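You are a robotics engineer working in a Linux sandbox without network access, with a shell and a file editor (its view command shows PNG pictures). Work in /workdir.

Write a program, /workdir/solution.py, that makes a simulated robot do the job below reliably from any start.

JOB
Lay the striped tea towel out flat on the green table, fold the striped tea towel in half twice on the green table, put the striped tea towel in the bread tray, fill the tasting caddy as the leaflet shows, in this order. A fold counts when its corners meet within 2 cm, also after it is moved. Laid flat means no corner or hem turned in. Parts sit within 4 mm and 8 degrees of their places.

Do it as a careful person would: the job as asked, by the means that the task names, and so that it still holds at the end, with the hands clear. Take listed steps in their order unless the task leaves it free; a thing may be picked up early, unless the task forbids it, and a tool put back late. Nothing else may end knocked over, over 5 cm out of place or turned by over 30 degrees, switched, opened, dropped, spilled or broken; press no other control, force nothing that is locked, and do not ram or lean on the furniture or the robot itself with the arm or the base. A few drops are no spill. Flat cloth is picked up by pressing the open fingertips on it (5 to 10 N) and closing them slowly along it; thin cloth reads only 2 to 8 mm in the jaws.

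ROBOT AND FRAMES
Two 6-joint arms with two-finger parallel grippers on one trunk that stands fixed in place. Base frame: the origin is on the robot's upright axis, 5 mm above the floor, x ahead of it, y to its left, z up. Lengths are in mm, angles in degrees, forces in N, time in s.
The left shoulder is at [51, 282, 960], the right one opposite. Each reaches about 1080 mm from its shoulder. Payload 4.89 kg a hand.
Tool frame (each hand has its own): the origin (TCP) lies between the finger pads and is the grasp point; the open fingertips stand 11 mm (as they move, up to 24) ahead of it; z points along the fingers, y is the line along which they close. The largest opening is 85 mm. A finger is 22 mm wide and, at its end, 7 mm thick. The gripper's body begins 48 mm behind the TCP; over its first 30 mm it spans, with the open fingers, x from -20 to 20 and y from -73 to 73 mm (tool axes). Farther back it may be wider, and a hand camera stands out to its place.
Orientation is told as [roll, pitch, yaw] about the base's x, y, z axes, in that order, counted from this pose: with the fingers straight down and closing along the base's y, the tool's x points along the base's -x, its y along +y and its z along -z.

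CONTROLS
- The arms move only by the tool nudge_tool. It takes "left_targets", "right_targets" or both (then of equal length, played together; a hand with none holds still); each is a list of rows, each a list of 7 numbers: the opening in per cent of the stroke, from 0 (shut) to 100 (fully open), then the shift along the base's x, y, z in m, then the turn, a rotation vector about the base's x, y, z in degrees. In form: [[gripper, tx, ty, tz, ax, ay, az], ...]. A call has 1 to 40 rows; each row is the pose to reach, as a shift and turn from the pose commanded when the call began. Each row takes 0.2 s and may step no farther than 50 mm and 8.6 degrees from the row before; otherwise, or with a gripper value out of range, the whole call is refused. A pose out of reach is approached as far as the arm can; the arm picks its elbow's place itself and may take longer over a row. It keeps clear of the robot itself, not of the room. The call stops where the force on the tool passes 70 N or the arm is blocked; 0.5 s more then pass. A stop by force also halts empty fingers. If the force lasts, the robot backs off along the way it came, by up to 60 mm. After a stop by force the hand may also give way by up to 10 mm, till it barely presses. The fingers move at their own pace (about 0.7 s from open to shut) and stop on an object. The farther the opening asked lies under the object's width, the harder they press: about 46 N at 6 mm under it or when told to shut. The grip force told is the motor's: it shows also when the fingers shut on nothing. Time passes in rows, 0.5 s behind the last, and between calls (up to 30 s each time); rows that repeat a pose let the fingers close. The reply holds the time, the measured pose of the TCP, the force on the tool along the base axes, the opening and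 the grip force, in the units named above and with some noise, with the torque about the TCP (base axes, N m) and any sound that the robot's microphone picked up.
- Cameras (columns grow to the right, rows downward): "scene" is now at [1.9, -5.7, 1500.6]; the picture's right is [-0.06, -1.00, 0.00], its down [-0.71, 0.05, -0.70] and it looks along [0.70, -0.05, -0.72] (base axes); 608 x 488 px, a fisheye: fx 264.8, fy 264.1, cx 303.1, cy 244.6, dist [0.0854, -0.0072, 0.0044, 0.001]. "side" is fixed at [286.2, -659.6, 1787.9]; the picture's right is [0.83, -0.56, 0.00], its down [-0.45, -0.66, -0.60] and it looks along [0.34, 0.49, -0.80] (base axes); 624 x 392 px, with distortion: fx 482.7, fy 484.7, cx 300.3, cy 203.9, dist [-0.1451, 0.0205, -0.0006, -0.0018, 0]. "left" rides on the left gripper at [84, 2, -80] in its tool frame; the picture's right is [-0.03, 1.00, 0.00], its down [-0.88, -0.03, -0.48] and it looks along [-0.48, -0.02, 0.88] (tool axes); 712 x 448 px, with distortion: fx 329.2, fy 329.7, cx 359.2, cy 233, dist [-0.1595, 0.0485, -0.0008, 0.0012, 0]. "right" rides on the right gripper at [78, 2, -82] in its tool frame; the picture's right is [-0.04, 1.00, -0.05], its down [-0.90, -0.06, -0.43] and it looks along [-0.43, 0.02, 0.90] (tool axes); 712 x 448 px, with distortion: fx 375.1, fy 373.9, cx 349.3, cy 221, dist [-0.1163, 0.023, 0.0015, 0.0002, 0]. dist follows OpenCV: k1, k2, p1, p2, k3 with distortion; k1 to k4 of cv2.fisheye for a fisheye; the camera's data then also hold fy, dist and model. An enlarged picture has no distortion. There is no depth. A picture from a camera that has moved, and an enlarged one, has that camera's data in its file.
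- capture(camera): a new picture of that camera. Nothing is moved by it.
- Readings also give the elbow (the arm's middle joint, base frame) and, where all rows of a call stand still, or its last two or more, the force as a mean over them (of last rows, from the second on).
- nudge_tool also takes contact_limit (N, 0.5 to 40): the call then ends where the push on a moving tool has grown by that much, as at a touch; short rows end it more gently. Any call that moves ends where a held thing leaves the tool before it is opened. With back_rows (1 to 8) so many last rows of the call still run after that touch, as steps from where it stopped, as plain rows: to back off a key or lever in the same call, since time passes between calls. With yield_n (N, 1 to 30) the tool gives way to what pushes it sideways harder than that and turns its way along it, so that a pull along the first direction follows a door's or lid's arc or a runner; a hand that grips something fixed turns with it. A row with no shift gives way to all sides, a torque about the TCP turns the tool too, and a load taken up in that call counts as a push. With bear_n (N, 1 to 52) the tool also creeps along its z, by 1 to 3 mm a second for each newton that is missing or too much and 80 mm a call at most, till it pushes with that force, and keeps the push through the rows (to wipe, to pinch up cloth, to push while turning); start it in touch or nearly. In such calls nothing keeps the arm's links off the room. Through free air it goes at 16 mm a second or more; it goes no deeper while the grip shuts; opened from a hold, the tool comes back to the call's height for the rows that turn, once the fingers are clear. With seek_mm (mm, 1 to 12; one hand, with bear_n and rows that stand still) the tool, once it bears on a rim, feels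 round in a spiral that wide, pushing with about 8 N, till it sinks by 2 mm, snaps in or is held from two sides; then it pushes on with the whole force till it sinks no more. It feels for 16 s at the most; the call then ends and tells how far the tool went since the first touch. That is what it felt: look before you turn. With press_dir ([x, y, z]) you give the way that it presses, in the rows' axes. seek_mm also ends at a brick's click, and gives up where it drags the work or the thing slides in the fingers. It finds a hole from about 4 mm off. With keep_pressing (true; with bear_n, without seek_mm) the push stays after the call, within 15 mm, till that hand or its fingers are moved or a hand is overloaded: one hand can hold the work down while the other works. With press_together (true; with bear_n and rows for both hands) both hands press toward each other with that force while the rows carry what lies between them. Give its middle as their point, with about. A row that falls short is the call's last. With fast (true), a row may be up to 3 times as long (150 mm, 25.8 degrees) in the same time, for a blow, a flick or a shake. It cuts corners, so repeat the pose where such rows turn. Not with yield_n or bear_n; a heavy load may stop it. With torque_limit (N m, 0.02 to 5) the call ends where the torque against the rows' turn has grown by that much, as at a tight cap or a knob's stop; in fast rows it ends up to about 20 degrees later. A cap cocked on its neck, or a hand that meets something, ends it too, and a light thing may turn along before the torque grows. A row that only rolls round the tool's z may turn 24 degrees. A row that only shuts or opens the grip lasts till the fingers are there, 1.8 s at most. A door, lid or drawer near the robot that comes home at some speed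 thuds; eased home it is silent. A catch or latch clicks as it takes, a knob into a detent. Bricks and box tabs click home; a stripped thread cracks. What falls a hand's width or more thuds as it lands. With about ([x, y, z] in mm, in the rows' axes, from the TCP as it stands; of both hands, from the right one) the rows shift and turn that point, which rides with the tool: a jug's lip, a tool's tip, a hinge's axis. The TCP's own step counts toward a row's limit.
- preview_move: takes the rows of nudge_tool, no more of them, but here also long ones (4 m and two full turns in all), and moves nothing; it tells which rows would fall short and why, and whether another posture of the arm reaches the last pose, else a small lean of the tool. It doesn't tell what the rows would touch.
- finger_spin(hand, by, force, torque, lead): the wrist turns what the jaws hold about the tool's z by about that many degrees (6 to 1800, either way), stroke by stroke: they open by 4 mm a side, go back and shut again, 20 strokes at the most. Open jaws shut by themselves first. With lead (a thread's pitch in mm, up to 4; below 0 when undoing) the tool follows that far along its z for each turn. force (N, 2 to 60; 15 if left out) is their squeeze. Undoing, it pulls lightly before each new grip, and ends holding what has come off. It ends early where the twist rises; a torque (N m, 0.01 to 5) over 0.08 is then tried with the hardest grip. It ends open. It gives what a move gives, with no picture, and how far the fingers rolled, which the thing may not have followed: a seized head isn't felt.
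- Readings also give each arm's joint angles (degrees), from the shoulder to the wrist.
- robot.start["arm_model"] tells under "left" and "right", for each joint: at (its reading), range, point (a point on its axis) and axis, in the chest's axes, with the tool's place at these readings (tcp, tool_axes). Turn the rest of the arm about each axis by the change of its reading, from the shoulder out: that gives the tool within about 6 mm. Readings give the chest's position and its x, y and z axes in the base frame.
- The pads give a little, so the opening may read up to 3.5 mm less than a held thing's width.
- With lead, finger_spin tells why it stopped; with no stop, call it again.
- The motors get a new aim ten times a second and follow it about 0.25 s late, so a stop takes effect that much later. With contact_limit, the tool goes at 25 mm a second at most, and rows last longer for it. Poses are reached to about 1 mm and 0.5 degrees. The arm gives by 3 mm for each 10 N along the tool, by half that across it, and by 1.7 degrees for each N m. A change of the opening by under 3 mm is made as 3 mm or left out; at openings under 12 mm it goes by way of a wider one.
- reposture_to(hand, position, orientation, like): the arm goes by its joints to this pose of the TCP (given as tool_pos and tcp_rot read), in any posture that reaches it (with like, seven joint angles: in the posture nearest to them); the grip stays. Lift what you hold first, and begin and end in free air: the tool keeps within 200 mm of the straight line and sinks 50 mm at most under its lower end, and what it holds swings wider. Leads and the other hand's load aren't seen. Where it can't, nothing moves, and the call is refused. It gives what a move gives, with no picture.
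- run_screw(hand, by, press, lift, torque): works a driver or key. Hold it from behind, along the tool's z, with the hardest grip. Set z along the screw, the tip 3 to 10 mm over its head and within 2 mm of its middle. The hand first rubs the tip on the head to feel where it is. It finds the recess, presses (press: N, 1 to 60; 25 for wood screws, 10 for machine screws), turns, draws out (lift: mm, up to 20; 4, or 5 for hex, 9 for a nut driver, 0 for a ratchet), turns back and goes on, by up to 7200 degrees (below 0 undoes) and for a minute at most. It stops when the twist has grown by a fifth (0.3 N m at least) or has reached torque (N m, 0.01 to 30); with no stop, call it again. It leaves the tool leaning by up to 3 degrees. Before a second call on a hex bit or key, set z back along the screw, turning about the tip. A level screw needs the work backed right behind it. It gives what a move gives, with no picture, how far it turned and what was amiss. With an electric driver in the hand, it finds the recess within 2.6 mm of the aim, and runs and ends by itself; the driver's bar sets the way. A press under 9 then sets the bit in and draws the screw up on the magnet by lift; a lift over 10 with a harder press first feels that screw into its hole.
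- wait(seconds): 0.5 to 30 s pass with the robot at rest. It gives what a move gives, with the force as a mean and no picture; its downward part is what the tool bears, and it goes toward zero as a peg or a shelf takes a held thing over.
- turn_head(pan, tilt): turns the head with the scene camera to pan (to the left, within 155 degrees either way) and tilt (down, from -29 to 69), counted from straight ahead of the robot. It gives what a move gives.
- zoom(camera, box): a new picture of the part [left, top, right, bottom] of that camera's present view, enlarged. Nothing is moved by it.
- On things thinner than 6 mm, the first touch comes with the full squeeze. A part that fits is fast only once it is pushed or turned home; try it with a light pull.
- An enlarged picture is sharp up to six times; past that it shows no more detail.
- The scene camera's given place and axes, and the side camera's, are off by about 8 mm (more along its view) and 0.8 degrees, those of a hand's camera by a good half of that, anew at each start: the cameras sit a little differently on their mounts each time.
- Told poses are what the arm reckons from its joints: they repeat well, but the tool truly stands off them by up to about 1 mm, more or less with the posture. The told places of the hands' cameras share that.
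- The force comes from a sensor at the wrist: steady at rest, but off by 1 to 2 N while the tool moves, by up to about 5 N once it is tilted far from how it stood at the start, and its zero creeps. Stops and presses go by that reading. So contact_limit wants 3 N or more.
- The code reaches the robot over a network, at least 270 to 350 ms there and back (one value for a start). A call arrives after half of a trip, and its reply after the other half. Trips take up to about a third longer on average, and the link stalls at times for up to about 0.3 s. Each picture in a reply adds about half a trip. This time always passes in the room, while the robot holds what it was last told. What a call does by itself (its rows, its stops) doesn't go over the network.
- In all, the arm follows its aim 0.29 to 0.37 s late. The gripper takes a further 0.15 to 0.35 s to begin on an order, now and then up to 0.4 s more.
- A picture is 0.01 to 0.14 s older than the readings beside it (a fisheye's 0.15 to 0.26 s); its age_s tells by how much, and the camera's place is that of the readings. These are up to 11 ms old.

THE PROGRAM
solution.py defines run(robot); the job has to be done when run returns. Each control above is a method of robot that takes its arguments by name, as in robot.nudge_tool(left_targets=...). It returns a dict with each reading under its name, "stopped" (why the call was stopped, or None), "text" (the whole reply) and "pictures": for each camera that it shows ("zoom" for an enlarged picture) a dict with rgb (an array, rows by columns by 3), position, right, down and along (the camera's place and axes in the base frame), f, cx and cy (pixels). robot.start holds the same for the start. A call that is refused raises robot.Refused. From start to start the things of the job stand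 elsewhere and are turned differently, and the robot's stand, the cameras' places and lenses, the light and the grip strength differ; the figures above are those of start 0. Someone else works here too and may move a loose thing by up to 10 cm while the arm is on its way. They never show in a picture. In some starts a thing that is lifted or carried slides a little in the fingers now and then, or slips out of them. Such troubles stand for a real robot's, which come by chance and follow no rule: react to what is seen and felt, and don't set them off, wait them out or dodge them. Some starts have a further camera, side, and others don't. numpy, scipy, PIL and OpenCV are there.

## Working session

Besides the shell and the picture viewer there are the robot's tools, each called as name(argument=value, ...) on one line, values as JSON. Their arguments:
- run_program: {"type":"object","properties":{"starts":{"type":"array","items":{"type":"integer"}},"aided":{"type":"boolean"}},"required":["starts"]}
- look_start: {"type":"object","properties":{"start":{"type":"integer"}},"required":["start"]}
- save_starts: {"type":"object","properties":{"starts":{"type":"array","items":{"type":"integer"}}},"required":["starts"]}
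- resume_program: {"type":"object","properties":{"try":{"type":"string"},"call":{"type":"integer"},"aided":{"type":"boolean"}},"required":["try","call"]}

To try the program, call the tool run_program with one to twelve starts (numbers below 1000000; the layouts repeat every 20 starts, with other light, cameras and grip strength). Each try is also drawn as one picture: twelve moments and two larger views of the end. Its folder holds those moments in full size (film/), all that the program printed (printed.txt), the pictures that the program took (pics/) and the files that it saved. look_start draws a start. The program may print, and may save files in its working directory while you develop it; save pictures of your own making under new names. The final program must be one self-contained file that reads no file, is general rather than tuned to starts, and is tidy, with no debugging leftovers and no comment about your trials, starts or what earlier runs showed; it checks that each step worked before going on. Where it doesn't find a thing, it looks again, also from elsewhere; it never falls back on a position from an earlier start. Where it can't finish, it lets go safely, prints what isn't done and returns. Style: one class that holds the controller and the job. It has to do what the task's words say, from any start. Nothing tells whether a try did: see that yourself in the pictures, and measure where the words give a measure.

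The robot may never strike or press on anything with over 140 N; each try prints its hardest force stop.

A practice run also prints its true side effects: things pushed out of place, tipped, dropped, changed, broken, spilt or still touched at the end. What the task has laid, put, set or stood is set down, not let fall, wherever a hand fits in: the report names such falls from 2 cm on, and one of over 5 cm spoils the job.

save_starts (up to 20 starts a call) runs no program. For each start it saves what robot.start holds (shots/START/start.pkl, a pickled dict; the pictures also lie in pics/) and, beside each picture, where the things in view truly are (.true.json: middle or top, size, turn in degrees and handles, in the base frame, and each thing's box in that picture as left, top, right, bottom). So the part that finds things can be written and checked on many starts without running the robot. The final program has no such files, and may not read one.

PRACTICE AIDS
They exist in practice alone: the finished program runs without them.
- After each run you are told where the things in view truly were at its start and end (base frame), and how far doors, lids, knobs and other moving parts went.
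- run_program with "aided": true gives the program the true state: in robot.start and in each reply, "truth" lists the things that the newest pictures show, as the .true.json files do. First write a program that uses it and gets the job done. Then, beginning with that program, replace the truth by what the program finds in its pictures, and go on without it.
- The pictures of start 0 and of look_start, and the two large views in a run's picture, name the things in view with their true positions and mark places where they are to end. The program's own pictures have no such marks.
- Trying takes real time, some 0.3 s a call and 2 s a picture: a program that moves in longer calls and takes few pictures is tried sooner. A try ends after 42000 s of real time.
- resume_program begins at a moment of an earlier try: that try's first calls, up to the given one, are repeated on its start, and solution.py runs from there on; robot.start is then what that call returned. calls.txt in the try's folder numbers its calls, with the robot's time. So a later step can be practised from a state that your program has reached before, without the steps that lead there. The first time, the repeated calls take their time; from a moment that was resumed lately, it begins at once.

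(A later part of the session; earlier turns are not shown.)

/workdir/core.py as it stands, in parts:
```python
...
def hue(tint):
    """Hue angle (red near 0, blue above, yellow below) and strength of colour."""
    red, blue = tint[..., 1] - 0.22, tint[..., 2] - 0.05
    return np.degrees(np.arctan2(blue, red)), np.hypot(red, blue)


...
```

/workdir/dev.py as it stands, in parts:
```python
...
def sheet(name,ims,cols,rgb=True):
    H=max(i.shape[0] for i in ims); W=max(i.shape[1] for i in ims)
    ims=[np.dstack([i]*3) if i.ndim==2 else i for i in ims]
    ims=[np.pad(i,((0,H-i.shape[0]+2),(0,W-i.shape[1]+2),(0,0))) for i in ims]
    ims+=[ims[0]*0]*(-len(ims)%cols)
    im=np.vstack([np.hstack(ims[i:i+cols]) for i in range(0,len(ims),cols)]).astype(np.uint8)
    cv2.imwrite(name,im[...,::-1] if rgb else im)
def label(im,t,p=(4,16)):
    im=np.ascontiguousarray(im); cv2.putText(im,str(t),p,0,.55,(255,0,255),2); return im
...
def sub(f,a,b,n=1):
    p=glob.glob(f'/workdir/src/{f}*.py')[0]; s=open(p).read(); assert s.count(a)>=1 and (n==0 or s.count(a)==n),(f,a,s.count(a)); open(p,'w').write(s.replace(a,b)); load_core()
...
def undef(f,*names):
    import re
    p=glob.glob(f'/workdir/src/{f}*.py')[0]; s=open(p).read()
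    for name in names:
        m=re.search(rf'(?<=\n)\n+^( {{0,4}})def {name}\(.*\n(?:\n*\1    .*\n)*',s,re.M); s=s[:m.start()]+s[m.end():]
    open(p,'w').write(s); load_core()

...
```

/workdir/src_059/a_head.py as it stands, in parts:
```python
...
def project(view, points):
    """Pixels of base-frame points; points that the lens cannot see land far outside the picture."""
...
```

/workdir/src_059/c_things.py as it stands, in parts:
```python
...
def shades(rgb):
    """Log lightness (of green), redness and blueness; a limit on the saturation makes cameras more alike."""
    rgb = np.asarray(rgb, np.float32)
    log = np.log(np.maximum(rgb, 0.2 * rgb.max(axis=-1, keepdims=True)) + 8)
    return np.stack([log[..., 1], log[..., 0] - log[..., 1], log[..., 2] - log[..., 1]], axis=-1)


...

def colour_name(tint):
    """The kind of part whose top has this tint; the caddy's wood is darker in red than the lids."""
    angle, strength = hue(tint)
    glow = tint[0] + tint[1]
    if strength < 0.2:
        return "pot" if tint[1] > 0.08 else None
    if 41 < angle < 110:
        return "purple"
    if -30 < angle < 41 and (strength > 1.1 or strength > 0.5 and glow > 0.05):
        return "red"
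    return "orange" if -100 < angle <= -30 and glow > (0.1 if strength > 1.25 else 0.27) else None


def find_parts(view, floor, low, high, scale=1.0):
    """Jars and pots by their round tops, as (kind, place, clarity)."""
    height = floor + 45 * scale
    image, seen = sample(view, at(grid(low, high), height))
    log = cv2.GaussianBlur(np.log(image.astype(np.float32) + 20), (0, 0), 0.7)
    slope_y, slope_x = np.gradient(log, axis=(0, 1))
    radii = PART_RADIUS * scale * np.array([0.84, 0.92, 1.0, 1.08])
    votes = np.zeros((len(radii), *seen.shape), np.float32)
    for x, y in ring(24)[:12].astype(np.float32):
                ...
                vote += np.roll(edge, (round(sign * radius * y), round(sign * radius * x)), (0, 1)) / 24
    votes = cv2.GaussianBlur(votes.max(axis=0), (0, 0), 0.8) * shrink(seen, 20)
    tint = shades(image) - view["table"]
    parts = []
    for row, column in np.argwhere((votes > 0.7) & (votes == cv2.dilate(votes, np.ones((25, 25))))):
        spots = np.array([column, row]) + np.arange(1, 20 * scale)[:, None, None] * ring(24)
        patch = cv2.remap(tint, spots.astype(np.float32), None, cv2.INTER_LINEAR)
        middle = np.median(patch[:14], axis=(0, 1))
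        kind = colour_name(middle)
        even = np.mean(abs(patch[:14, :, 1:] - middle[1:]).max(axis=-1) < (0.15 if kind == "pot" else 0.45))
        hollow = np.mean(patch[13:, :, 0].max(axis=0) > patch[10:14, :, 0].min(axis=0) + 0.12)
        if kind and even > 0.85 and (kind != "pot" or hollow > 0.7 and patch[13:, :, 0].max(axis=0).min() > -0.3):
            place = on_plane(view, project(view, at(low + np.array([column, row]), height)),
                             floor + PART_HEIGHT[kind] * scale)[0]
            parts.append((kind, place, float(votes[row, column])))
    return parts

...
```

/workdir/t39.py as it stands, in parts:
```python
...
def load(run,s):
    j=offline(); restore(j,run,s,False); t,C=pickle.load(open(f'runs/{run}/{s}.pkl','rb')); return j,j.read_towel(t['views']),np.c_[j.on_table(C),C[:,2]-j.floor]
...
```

run_program(starts=[81,82,83,84,85,86,88,90], aided=true)

```text
start 81: the program ran to its end; ended at 239 s after 79 calls; force stops 0; side effects: none; picture: runs/060_start81/film.png
truly, at the start (base frame, mm): striped tea towel middle [795.0, 90.0, 754.0], its own corners [[873.0, 68.0, 739.0], [786.0, 148.0, 736.0], [741.0, 138.0, 740.0], [785.0, 108.0, 785.0]], 18% lying open; green table top [870.0, 93.0, 735.0], turned -88.0 degrees; bread tray top [904.0, 388.0, 740.0], turned -111.0 degrees; strawberry jam jar middle [646.0, -91.0, 755.0], turned -153.0 degrees; spoon pot middle [935.0, -60.0, 758.0], turned 148.0 degrees; marmalade jar middle [681.0, -211.0, 755.0], turned 159.0 degrees; spoon pot middle [939.0, -230.0, 758.0], turned 178.0 degrees; blueberry jam jar middle [683.0, -288.0, 755.0], turned -174.0 degrees; spoon pot middle [994.0, -288.0, 758.0], turned 165.0 degrees; plain mini bagel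 middle [660.0, -405.0, 747.0], turned -115.0 degrees; cocoa mini bagel middle [780.0, -438.0, 747.0], turned -95.0 degrees; green tea mini bagel middle [657.0, -533.0, 747.0], turned 46.0 degrees; tasting caddy middle [818.0, -245.0, 745.0], turned -103.0 degrees; dowel middle [911.0, -429.0, 810.0], turned 169.0 degrees; dowel middle [896.0, -478.0, 810.0], turned 169.0 degrees; dowel middle [889.0, -519.0, 810.0], turned 170.0 degrees
truly, at the end (base frame, mm): striped tea towel middle [795.0, 90.0, 754.0], its own corners [[873.0, 68.0, 739.0], [786.0, 148.0, 736.0], [741.0, 138.0, 740.0], [785.0, 108.0, 785.0]], 18% lying open; green table top [870.0, 93.0, 735.0], turned -88.0 degrees; bread tray top [904.0, 388.0, 740.0], turned -111.0 degrees; strawberry jam jar middle [840.0, -306.0, 769.0], turned -97.0 degrees; spoon pot middle [843.0, -80.0, 752.0], turned 40.0 degrees; marmalade jar middle [682.0, -244.0, 752.0], turned 37.0 degrees; spoon pot middle [939.0, -230.0, 758.0], turned 178.0 degrees; blueberry jam jar middle [684.0, -289.0, 755.0], turned -174.0 degrees; spoon pot middle [994.0, -288.0, 758.0], turned 165.0 degrees; dowel middle [911.0, -429.0, 810.0], turned 169.0 degrees; dowel middle [896.0, -478.0, 810.0], turned 169.0 degrees; dowel middle [889.0, -519.0, 810.0], turned 170.0 degrees; cocoa mini bagel middle [780.0, -438.0, 747.0], turned -95.0 degrees; dowel rest middle [899.0, -477.0, 751.0], turned -100.0 degrees; tasting caddy middle [818.0, -245.0, 745.0], turned -103.0 degrees; plain mini bagel middle [660.0, -405.0, 747.0], turned -115.0 degrees

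start 82: the program ran to its end; ended at 260 s after 91 calls; force stops 0; side effects: none; picture: runs/060_start82/film.png
truly, at the start (base frame, mm): striped tea towel middle [704.0, -16.0, 761.0], its own corners [[753.0, 19.0, 742.0], [677.0, 84.0, 742.0], [643.0, 11.0, 742.0], [705.0, -3.0, 809.0]], 19% lying open; green table top [873.0, 50.0, 741.0], turned -91.0 degrees; bread tray top [782.0, 296.0, 746.0], turned -103.0 degrees; strawberry jam jar middle [932.0, -339.0, 764.0], turned -142.0 degrees; spoon pot middle [942.0, -197.0, 766.0], turned 162.0 degrees; marmalade jar middle [613.0, -328.0, 764.0], turned 167.0 degrees; spoon pot middle [966.0, -277.0, 766.0], turned -150.0 degrees; blueberry jam jar middle [671.0, -250.0, 764.0], turned 163.0 degrees; spoon pot middle [670.0, -163.0, 766.0], turned -174.0 degrees; bread tray middle [782.0, 296.0, 755.0], turned -103.0 degrees; plain mini bagel middle [652.0, -421.0, 753.0], turned -91.0 degrees; green tea mini bagel middle [635.0, -556.0, 753.0], turned 26.0 degrees; cocoa mini bagel middle [767.0, -478.0, 753.0], turned -67.0 degrees; tasting caddy middle [818.0, -279.0, 753.0], turned -91.0 degrees; folded yellow t-shirt middle [819.0, 628.0, 790.0]; folded yellow t-shirt middle [825.0, 627.0, 770.0]
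truly, at the end (base frame, mm): striped tea towel middle [704.0, -16.0, 761.0], its own corners [[753.0, 19.0, 742.0], [677.0, 84.0, 742.0], [643.0, 11.0, 742.0], [705.0, -3.0, 809.0]], 19% lying open; green table top [873.0, 50.0, 741.0], turned -91.0 degrees; bread tray top [782.0, 296.0, 746.0], turned -103.0 degrees; strawberry jam jar middle [932.0, -339.0, 764.0], turned -142.0 degrees; spoon pot middle [942.0, -197.0, 766.0], turned 162.0 degrees; marmalade jar middle [819.0, -135.0, 760.0], turned -158.0 degrees; spoon pot middle [966.0, -277.0, 766.0], turned -150.0 degrees; blueberry jam jar middle [857.0, -231.0, 780.0], turned 63.0 degrees; spoon pot middle [859.0, -108.0, 760.0], turned -159.0 degrees; tasting caddy middle [818.0, -279.0, 753.0], turned -91.0 degrees; leaflet middle [1164.0, -138.0, 876.0], turned -91.0 degrees; dowel middle [898.0, -483.0, 816.0], turned 175.0 degrees; dowel middle [894.0, -528.0, 816.0], turned 175.0 degrees; cocoa mini bagel middle [767.0, -478.0, 753.0], turned -67.0 degrees; plain mini bagel middle [652.0, -421.0, 753.0], turned -91.0 degrees; dowel rest middle [890.0, -530.0, 757.0], turned -95.0 degrees

start 83: the program ran to its end; ended at 196 s after 69 calls; force stops 0; side effects: none; picture: runs/060_start83/film.png
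truly, at the start (base frame, mm): striped tea towel middle [761.0, 39.0, 748.0], its own corners [[887.0, 44.0, 743.0], [784.0, 77.0, 732.0], [707.0, 26.0, 732.0], [771.0, 63.0, 767.0]], 20% lying open; green table top [885.0, 50.0, 731.0], turned -90.0 degrees; bread tray top [794.0, 334.0, 736.0], turned -104.0 degrees; strawberry jam jar middle [888.0, -104.0, 753.0], turned -165.0 degrees; spoon pot middle [932.0, -364.0, 756.0], turned -148.0 degrees; marmalade jar middle [966.0, -268.0, 753.0], turned -164.0 degrees; spoon pot middle [704.0, -214.0, 756.0], turned -173.0 degrees; blueberry jam jar middle [731.0, -98.0, 753.0], turned -153.0 degrees; spoon pot middle [631.0, -333.0, 756.0], turned 178.0 degrees; plain mini bagel middle [635.0, -456.0, 744.0], turned -107.0 degrees; green tea mini bagel middle [664.0, -553.0, 744.0], turned 7.0 degrees; tasting caddy middle [821.0, -277.0, 742.0], turned -111.0 degrees; cocoa mini bagel middle [780.0, -477.0, 744.0], turned -48.0 degrees; bread tray middle [794.0, 334.0, 747.0], turned -104.0 degrees
truly, at the end (base frame, mm): striped tea towel middle [761.0, 39.0, 748.0], its own corners [[887.0, 44.0, 743.0], [784.0, 77.0, 732.0], [707.0, 26.0, 732.0], [771.0, 63.0, 767.0]], 20% lying open; green table top [885.0, 50.0, 731.0], turned -90.0 degrees; bread tray top [794.0, 334.0, 736.0], turned -104.0 degrees; strawberry jam jar middle [889.0, -104.0, 753.0], turned -164.0 degrees; spoon pot middle [644.0, -277.0, 750.0], turned 2.0 degrees; marmalade jar middle [966.0, -268.0, 753.0], turned -164.0 degrees; spoon pot middle [704.0, -214.0, 756.0], turned -173.0 degrees; blueberry jam jar middle [843.0, -101.0, 750.0], turned -116.0 degrees; spoon pot middle [631.0, -333.0, 756.0], turned 178.0 degrees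; tasting caddy middle [821.0, -277.0, 742.0], turned -111.0 degrees; cocoa mini bagel middle [780.0, -477.0, 744.0], turned -48.0 degrees; dowel middle [880.0, -532.0, 807.0], turned -150.0 degrees; plain mini bagel middle [635.0, -456.0, 744.0], turned -107.0 degrees; dowel middle [904.0, -574.0, 807.0], turned -150.0 degrees; plain mini bagel middle [801.0, -568.0, 744.0], turned 165.0 degrees; dowel rest middle [901.0, -571.0, 748.0], turned -60.0 degrees

start 84: the program ran to its end; ended at 279 s after 91 calls; force stops 0; side effects: none; picture: runs/060_start84/film.png
truly, at the start (base frame, mm): striped tea towel middle [722.0, -36.0, 762.0], its own corners [[790.0, -41.0, 754.0], [773.0, 28.0, 741.0], [632.0, -66.0, 741.0], [697.0, -7.0, 751.0]], 16% lying open; green table top [874.0, -18.0, 740.0], turned -95.0 degrees; bread tray top [799.0, 239.0, 745.0], turned -98.0 degrees; strawberry jam jar middle [664.0, -332.0, 764.0], turned 156.0 degrees; spoon pot middle [827.0, -146.0, 766.0], turned -165.0 degrees; marmalade jar middle [901.0, -408.0, 764.0], turned 133.0 degrees; spoon pot middle [664.0, -422.0, 766.0], turned -173.0 degrees; blueberry jam jar middle [925.0, -321.0, 764.0], turned 171.0 degrees; spoon pot middle [705.0, -168.0, 766.0], turned 159.0 degrees; plain mini bagel middle [596.0, -492.0, 752.0], turned -137.0 degrees; bread tray middle [799.0, 239.0, 755.0], turned -98.0 degrees; cocoa mini bagel middle [701.0, -536.0, 752.0], turned -83.0 degrees; green tea mini bagel middle [610.0, -613.0, 752.0], turned 61.0 degrees; tasting caddy middle [796.0, -338.0, 752.0], turned -96.0 degrees; plain mini bagel middle [708.0, -634.0, 752.0], turned -176.0 degrees
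truly, at the end (base frame, mm): striped tea towel middle [722.0, -36.0, 762.0], its own corners [[790.0, -41.0, 754.0], [773.0, 28.0, 741.0], [632.0, -66.0, 741.0], [697.0, -7.0, 751.0]], 16% lying open; green table top [874.0, -18.0, 740.0], turned -95.0 degrees; bread tray top [799.0, 239.0, 745.0], turned -98.0 degrees; strawberry jam jar middle [697.0, -302.0, 760.0], turned 35.0 degrees; spoon pot middle [827.0, -146.0, 766.0], turned -165.0 degrees; marmalade jar middle [736.0, -209.0, 760.0], turned 32.0 degrees; spoon pot middle [664.0, -422.0, 766.0], turned -173.0 degrees; blueberry jam jar middle [925.0, -321.0, 764.0], turned 171.0 degrees; spoon pot middle [767.0, -327.0, 779.0], turned -172.0 degrees; tasting caddy middle [796.0, -338.0, 752.0], turned -96.0 degrees; dowel middle [849.0, -569.0, 814.0], turned -150.0 degrees; cocoa mini bagel middle [701.0, -536.0, 752.0], turned -83.0 degrees; dowel middle [872.0, -609.0, 814.0], turned -150.0 degrees; plain mini bagel middle [596.0, -492.0, 752.0], turned -137.0 degrees; dowel rest middle [870.0, -606.0, 756.0], turned -60.0 degrees; dowel middle [890.0, -648.0, 814.0], turned -150.0 degrees

start 85: the program ran to its end; ended at 247 s after 85 calls; force stops 0; side effects: none; picture: runs/060_start85/film.png
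truly, at the start (base frame, mm): striped tea towel middle [730.0, -36.0, 765.0], its own corners [[772.0, -72.0, 808.0], [836.0, -70.0, 744.0], [629.0, -57.0, 744.0], [678.0, -13.0, 765.0]], 19% lying open; green table top [875.0, -6.0, 743.0], turned -94.0 degrees; bread tray top [828.0, 199.0, 748.0], turned -120.0 degrees; strawberry jam jar middle [933.0, -146.0, 763.0], turned -164.0 degrees; spoon pot middle [625.0, -157.0, 765.0], turned 139.0 degrees; marmalade jar middle [657.0, -365.0, 763.0], turned 164.0 degrees; spoon pot middle [907.0, -307.0, 765.0], turned 138.0 degrees; blueberry jam jar middle [680.0, -272.0, 763.0], turned -160.0 degrees; spoon pot middle [917.0, -388.0, 765.0], turned 153.0 degrees; bread tray middle [828.0, 199.0, 759.0], turned -120.0 degrees; plain mini bagel middle [625.0, -481.0, 755.0], turned -144.0 degrees; cocoa mini bagel middle [704.0, -509.0, 755.0], turned -69.0 degrees; tasting caddy middle [799.0, -334.0, 753.0], turned -77.0 degrees; green tea mini bagel middle [616.0, -599.0, 755.0], turned 86.0 degrees; dowel middle [798.0, -560.0, 818.0], turned -140.0 degrees
truly, at the end (base frame, mm): striped tea towel middle [730.0, -36.0, 765.0], its own corners [[772.0, -72.0, 808.0], [836.0, -70.0, 744.0], [629.0, -57.0, 744.0], [678.0, -13.0, 765.0]], 19% lying open; green table top [875.0, -6.0, 743.0], turned -94.0 degrees; bread tray top [828.0, 199.0, 748.0], turned -120.0 degrees; strawberry jam jar middle [933.0, -146.0, 763.0], turned -164.0 degrees; spoon pot middle [640.0, -192.0, 760.0], turned 155.0 degrees; marmalade jar middle [819.0, -277.0, 776.0], turned -156.0 degrees; spoon pot middle [907.0, -307.0, 765.0], turned 138.0 degrees; blueberry jam jar middle [700.0, -316.0, 760.0], turned 27.0 degrees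; spoon pot middle [917.0, -388.0, 765.0], turned 153.0 degrees; tasting caddy middle [799.0, -334.0, 753.0], turned -77.0 degrees; plain mini bagel middle [625.0, -481.0, 755.0], turned -144.0 degrees; cocoa mini bagel middle [704.0, -509.0, 755.0], turned -69.0 degrees; dowel middle [798.0, -560.0, 818.0], turned -140.0 degrees; dowel middle [828.0, -596.0, 818.0], turned -140.0 degrees; plain mini bagel middle [698.0, -607.0, 755.0], turned 162.0 degrees; green tea mini bagel middle [616.0, -599.0, 755.0], turned 86.0 degrees

start 86: the program ran to its end; ended at 236 s after 81 calls; force stops 0; side effects: none; picture: runs/060_start86/film.png
truly, at the start (base frame, mm): striped tea towel middle [750.0, 72.0, 756.0], its own corners [[868.0, 100.0, 738.0], [740.0, 210.0, 738.0], [691.0, 166.0, 738.0], [790.0, -46.0, 769.0]], 25% lying open; green table top [877.0, 37.0, 737.0], turned -91.0 degrees; bread tray top [743.0, 317.0, 742.0], turned -92.0 degrees; strawberry jam jar middle [649.0, -196.0, 757.0], turned 129.0 degrees; spoon pot middle [911.0, -146.0, 759.0], turned 160.0 degrees; marmalade jar middle [917.0, -308.0, 757.0], turned -177.0 degrees; spoon pot middle [692.0, -153.0, 759.0], turned 175.0 degrees; blueberry jam jar middle [934.0, -251.0, 757.0], turned -136.0 degrees; spoon pot middle [651.0, -343.0, 759.0], turned 157.0 degrees; plain mini bagel middle [662.0, -450.0, 749.0], turned -148.0 degrees; tasting caddy middle [814.0, -287.0, 747.0], turned -89.0 degrees; cocoa mini bagel middle [769.0, -478.0, 749.0], turned -100.0 degrees; bread tray middle [743.0, 317.0, 752.0], turned -92.0 degrees; green tea mini bagel middle [639.0, -570.0, 749.0], turned 22.0 degrees; dowel middle [906.0, -509.0, 816.0], turned 178.0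 degrees; plain mini bagel middle [755.0, -560.0, 749.0], turned -163.0 degrees
truly, at the end (base frame, mm): striped tea towel middle [750.0, 72.0, 756.0], its own corners [[868.0, 100.0, 738.0], [740.0, 210.0, 738.0], [691.0, 166.0, 738.0], [790.0, -46.0, 769.0]], 25% lying open; green table top [877.0, 37.0, 737.0], turned -91.0 degrees; bread tray top [743.0, 317.0, 742.0], turned -92.0 degrees; strawberry jam jar middle [739.0, -472.0, 757.0], turned -175.0 degrees; spoon pot middle [911.0, -146.0, 759.0], turned 160.0 degrees; marmalade jar middle [917.0, -308.0, 757.0], turned -177.0 degrees; spoon pot middle [692.0, -153.0, 759.0], turned 175.0 degrees; blueberry jam jar middle [717.0, -326.0, 754.0], turned -160.0 degrees; spoon pot middle [860.0, -150.0, 754.0], turned 113.0 degrees; plain mini bagel middle [662.0, -450.0, 749.0], turned -148.0 degrees; cocoa mini bagel middle [771.0, -504.0, 749.0], turned -80.0 degrees; tasting caddy middle [814.0, -287.0, 747.0], turned -89.0 degrees; dowel middle [906.0, -509.0, 816.0], turned 178.0 degrees; plain mini bagel middle [755.0, -560.0, 749.0], turned -163.0 degrees; dowel middle [904.0, -558.0, 816.0], turned 178.0 degrees; green tea mini bagel middle [639.0, -570.0, 749.0], turned 22.0 degrees

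start 88: the program ran to its end; ended at 262 s after 85 calls; force stops 0; side effects: tc jar2 broken; spilled 28 ml or g; something was spilt; picture: runs/060_start88/film.png
truly, at the start (base frame, mm): striped tea towel middle [746.0, 143.0, 756.0], its own corners [[779.0, 180.0, 735.0], [713.0, 240.0, 735.0], [708.0, 189.0, 735.0], [730.0, 151.0, 801.0]], 19% lying open; green table top [865.0, 149.0, 734.0], turned -84.0 degrees; bread tray top [839.0, 434.0, 739.0], turned -80.0 degrees; strawberry jam jar middle [763.0, -53.0, 757.0], turned -166.0 degrees; spoon pot middle [836.0, -3.0, 760.0], turned 158.0 degrees; marmalade jar middle [692.0, -131.0, 757.0], turned -141.0 degrees; spoon pot middle [991.0, -39.0, 760.0], turned -170.0 degrees; blueberry jam jar middle [670.0, -247.0, 757.0], turned -155.0 degrees; spoon pot middle [977.0, -155.0, 760.0], turned -150.0 degrees; tasting caddy middle [843.0, -178.0, 746.0], turned -72.0 degrees; plain mini bagel middle [710.0, -378.0, 746.0], turned -93.0 degrees; bread tray middle [839.0, 434.0, 748.0], turned -80.0 degrees; cocoa mini bagel middle [799.0, -381.0, 746.0], turned -64.0 degrees; green tea mini bagel middle [701.0, -490.0, 746.0], turned 94.0 degrees
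truly, at the end (base frame, mm): striped tea towel middle [746.0, 143.0, 756.0], its own corners [[779.0, 180.0, 735.0], [713.0, 240.0, 735.0], [708.0, 189.0, 735.0], [730.0, 151.0, 801.0]], 19% lying open; green table top [865.0, 149.0, 734.0], turned -84.0 degrees; bread tray top [839.0, 434.0, 739.0], turned -80.0 degrees; strawberry jam jar middle [763.0, -53.0, 757.0], turned -166.0 degrees; spoon pot middle [836.0, -3.0, 760.0], turned 158.0 degrees; marmalade jar middle [913.0, -34.0, 757.0], turned -154.0 degrees; spoon pot middle [861.0, -206.0, 773.0], turned 95.0 degrees; blueberry jam jar middle [-4517.0, -8631.0, -60021.0], turned 152.0 degrees; spoon pot middle [977.0, -155.0, 760.0], turned -150.0 degrees; dowel middle [968.0, -404.0, 808.0], turned -150.0 degrees; tasting caddy middle [843.0, -178.0, 746.0], turned -72.0 degrees; cocoa mini bagel middle [799.0, -381.0, 746.0], turned -64.0 degrees; dowel middle [991.0, -444.0, 808.0], turned -150.0 degrees; plain mini bagel middle [851.0, -450.0, 746.0], turned -169.0 degrees; plain mini bagel middle [710.0, -378.0, 746.0], turned -93.0 degrees; dowel rest middle [995.0, -442.0, 750.0], turned -60.0 degrees

start 90: the program ran to its end; ended at 266 s after 91 calls; force stops 0; side effects: none; picture: runs/060_start90/film.png
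truly, at the start (base frame, mm): striped tea towel middle [790.0, -7.0, 759.0], its own corners [[894.0, -24.0, 739.0], [862.0, -93.0, 739.0], [637.0, -25.0, 739.0], [741.0, 52.0, 760.0]], 21% lying open; green table top [874.0, 30.0, 738.0], turned -93.0 degrees; bread tray top [880.0, 292.0, 743.0], turned -99.0 degrees; strawberry jam jar middle [619.0, -113.0, 759.0], turned 172.0 degrees; spoon pot middle [924.0, -351.0, 761.0], turned 155.0 degrees; marmalade jar middle [664.0, -339.0, 759.0], turned 163.0 degrees; spoon pot middle [911.0, -228.0, 761.0], turned -173.0 degrees; blueberry jam jar middle [938.0, -106.0, 759.0], turned -179.0 degrees; spoon pot middle [623.0, -213.0, 761.0], turned -159.0 degrees; plain mini bagel middle [662.0, -508.0, 750.0], turned -130.0 degrees; cocoa mini bagel middle [761.0, -498.0, 750.0], turned -81.0 degrees; tasting caddy middle [797.0, -300.0, 749.0], turned -80.0 degrees; dowel middle [867.0, -522.0, 815.0], turned -171.0 degrees; green tea mini bagel middle [626.0, -587.0, 750.0], turned 96.0 degrees; dowel middle [878.0, -571.0, 815.0], turned -171.0 degrees; plain mini bagel middle [748.0, -578.0, 750.0], turned 168.0 degrees
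truly, at the end (base frame, mm): striped tea towel middle [790.0, -7.0, 759.0], its own corners [[894.0, -24.0, 739.0], [862.0, -93.0, 739.0], [637.0, -25.0, 739.0], [741.0, 52.0, 760.0]], 21% lying open; green table top [874.0, 30.0, 738.0], turned -93.0 degrees; bread tray top [880.0, 292.0, 743.0], turned -99.0 degrees; strawberry jam jar middle [881.0, -279.0, 755.0], turned 23.0 degrees; spoon pot middle [924.0, -351.0, 761.0], turned 155.0 degrees; marmalade jar middle [773.0, -300.0, 772.0], turned -68.0 degrees; spoon pot middle [650.0, -244.0, 755.0], turned 20.0 degrees; blueberry jam jar middle [938.0, -106.0, 759.0], turned -179.0 degrees; spoon pot middle [621.0, -212.0, 761.0], turned -159.0 degrees; tasting caddy middle [797.0, -301.0, 749.0], turned -80.0 degrees; plain mini bagel middle [662.0, -508.0, 750.0], turned -130.0 degrees; cocoa mini bagel middle [761.0, -498.0, 750.0], turned -81.0 degrees; dowel middle [867.0, -522.0, 815.0], turned -171.0 degrees; green tea mini bagel middle [626.0, -587.0, 750.0], turned 96.0 degrees; plain mini bagel middle [748.0, -578.0, 750.0], turned 168.0 degrees; dowel middle [878.0, -571.0, 815.0], turned -171.0 degrees
```

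```bash
cd /workdir && cat > t41.py <<'E'
from dj import *
ims=[]
for d in sorted(glob.glob('runs/060*')):
    F=pickle.load(open(d+'/fallen.pkl','rb'))
    for t,V in F['fine']:
        if t['tilt']<4: continue
        print(d,t['name'],t['centre'],t['tilt'])
        for v in V:
            c=project(v,np.array(t['centre'])); ims.append(label(cv2.resize(cv2.getRectSubPix(v['rgb'],(90,90),tuple(c)),None,fx=1.7,fy=1.7),d[-2:]+' '+str(t['tilt'])))
sheet('v/a.png',ims,9)
E
python3 t41.py | wc -l
```

```text
14
```

View /workdir/v/a.png

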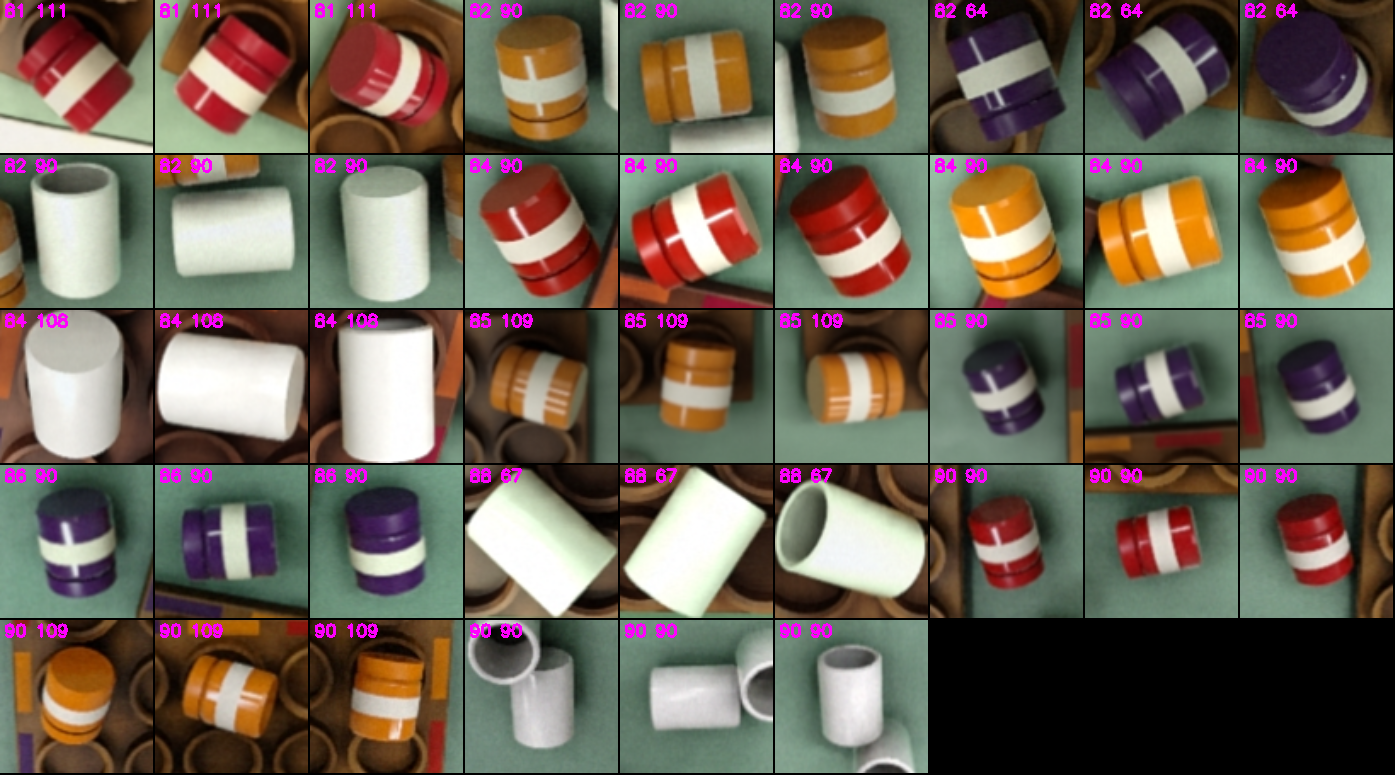

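```bash
cd /workdir && cat > e.py <<'E'
from dev import *
undef('c_','colour_name')
sub('c_','''def find_parts(''','''def part_colours(tint):
    """For each kind of part, where a tint is that of its top; the caddy's wood is darker in red than the lids."""
    angle, strength = hue(tint)
    glow = tint[..., 0] + tint[..., 1]
    return {"pot": (strength < 0.2) & (tint[..., 1] > 0.08),
            "purple": (strength >= 0.2) & (angle > 41) & (angle < 110),
            "red": (angle > -30) & (angle < 41) & ((strength > 1.1) | (strength > 0.5) & (glow > 0.05)),
            "orange": (strength >= 0.2) & (angle > -100) & (angle <= -30) & (glow > np.where(strength > 1.25, 0.1, 0.27))}


def find_parts(''')
sub('c_','kind = colour_name(middle)','kind = next((kind for kind, shows in part_colours(middle).items() if shows), None)')
E
python3 e.py; grep -n colour_name src/*.py; cat > t41.py <<'E'
from dj import *
KIND={'spoon':'pot','straw':'red','marma':'orange','blueb':'purple'}
if __name__=='__main__':
  ims=[]
  for d in sorted(glob.glob('runs/060*')):
    F=pickle.load(open(d+'/fallen.pkl','rb'))
    for t,V in F['fine']:
        if t['tilt']<4: continue
        for v in V:
            c=project(v,np.array(t['centre'])); im=cv2.getRectSubPix(cv2.GaussianBlur(v['rgb'],(0,0),.7),(90,90),tuple(c))
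            tint=shades(im)-v['table']; M=part_colours(tint); w=(hue(tint)[1]<.3)&(tint[...,1]>.08)&(tint[...,0]>-.3)
            o=im//3; o[M[KIND[t['name'][:5]]]]=(255,0,0); o[w]=(120,120,255); o[w&M['pot']]=255
            ims.append(label(cv2.resize(o,None,fx=1.7,fy=1.7),d[-2:]+' '+str(t['tilt'])))
  sheet('v/a.png',ims,9)
E
python3 t41.py
```

```text
(no output)
```

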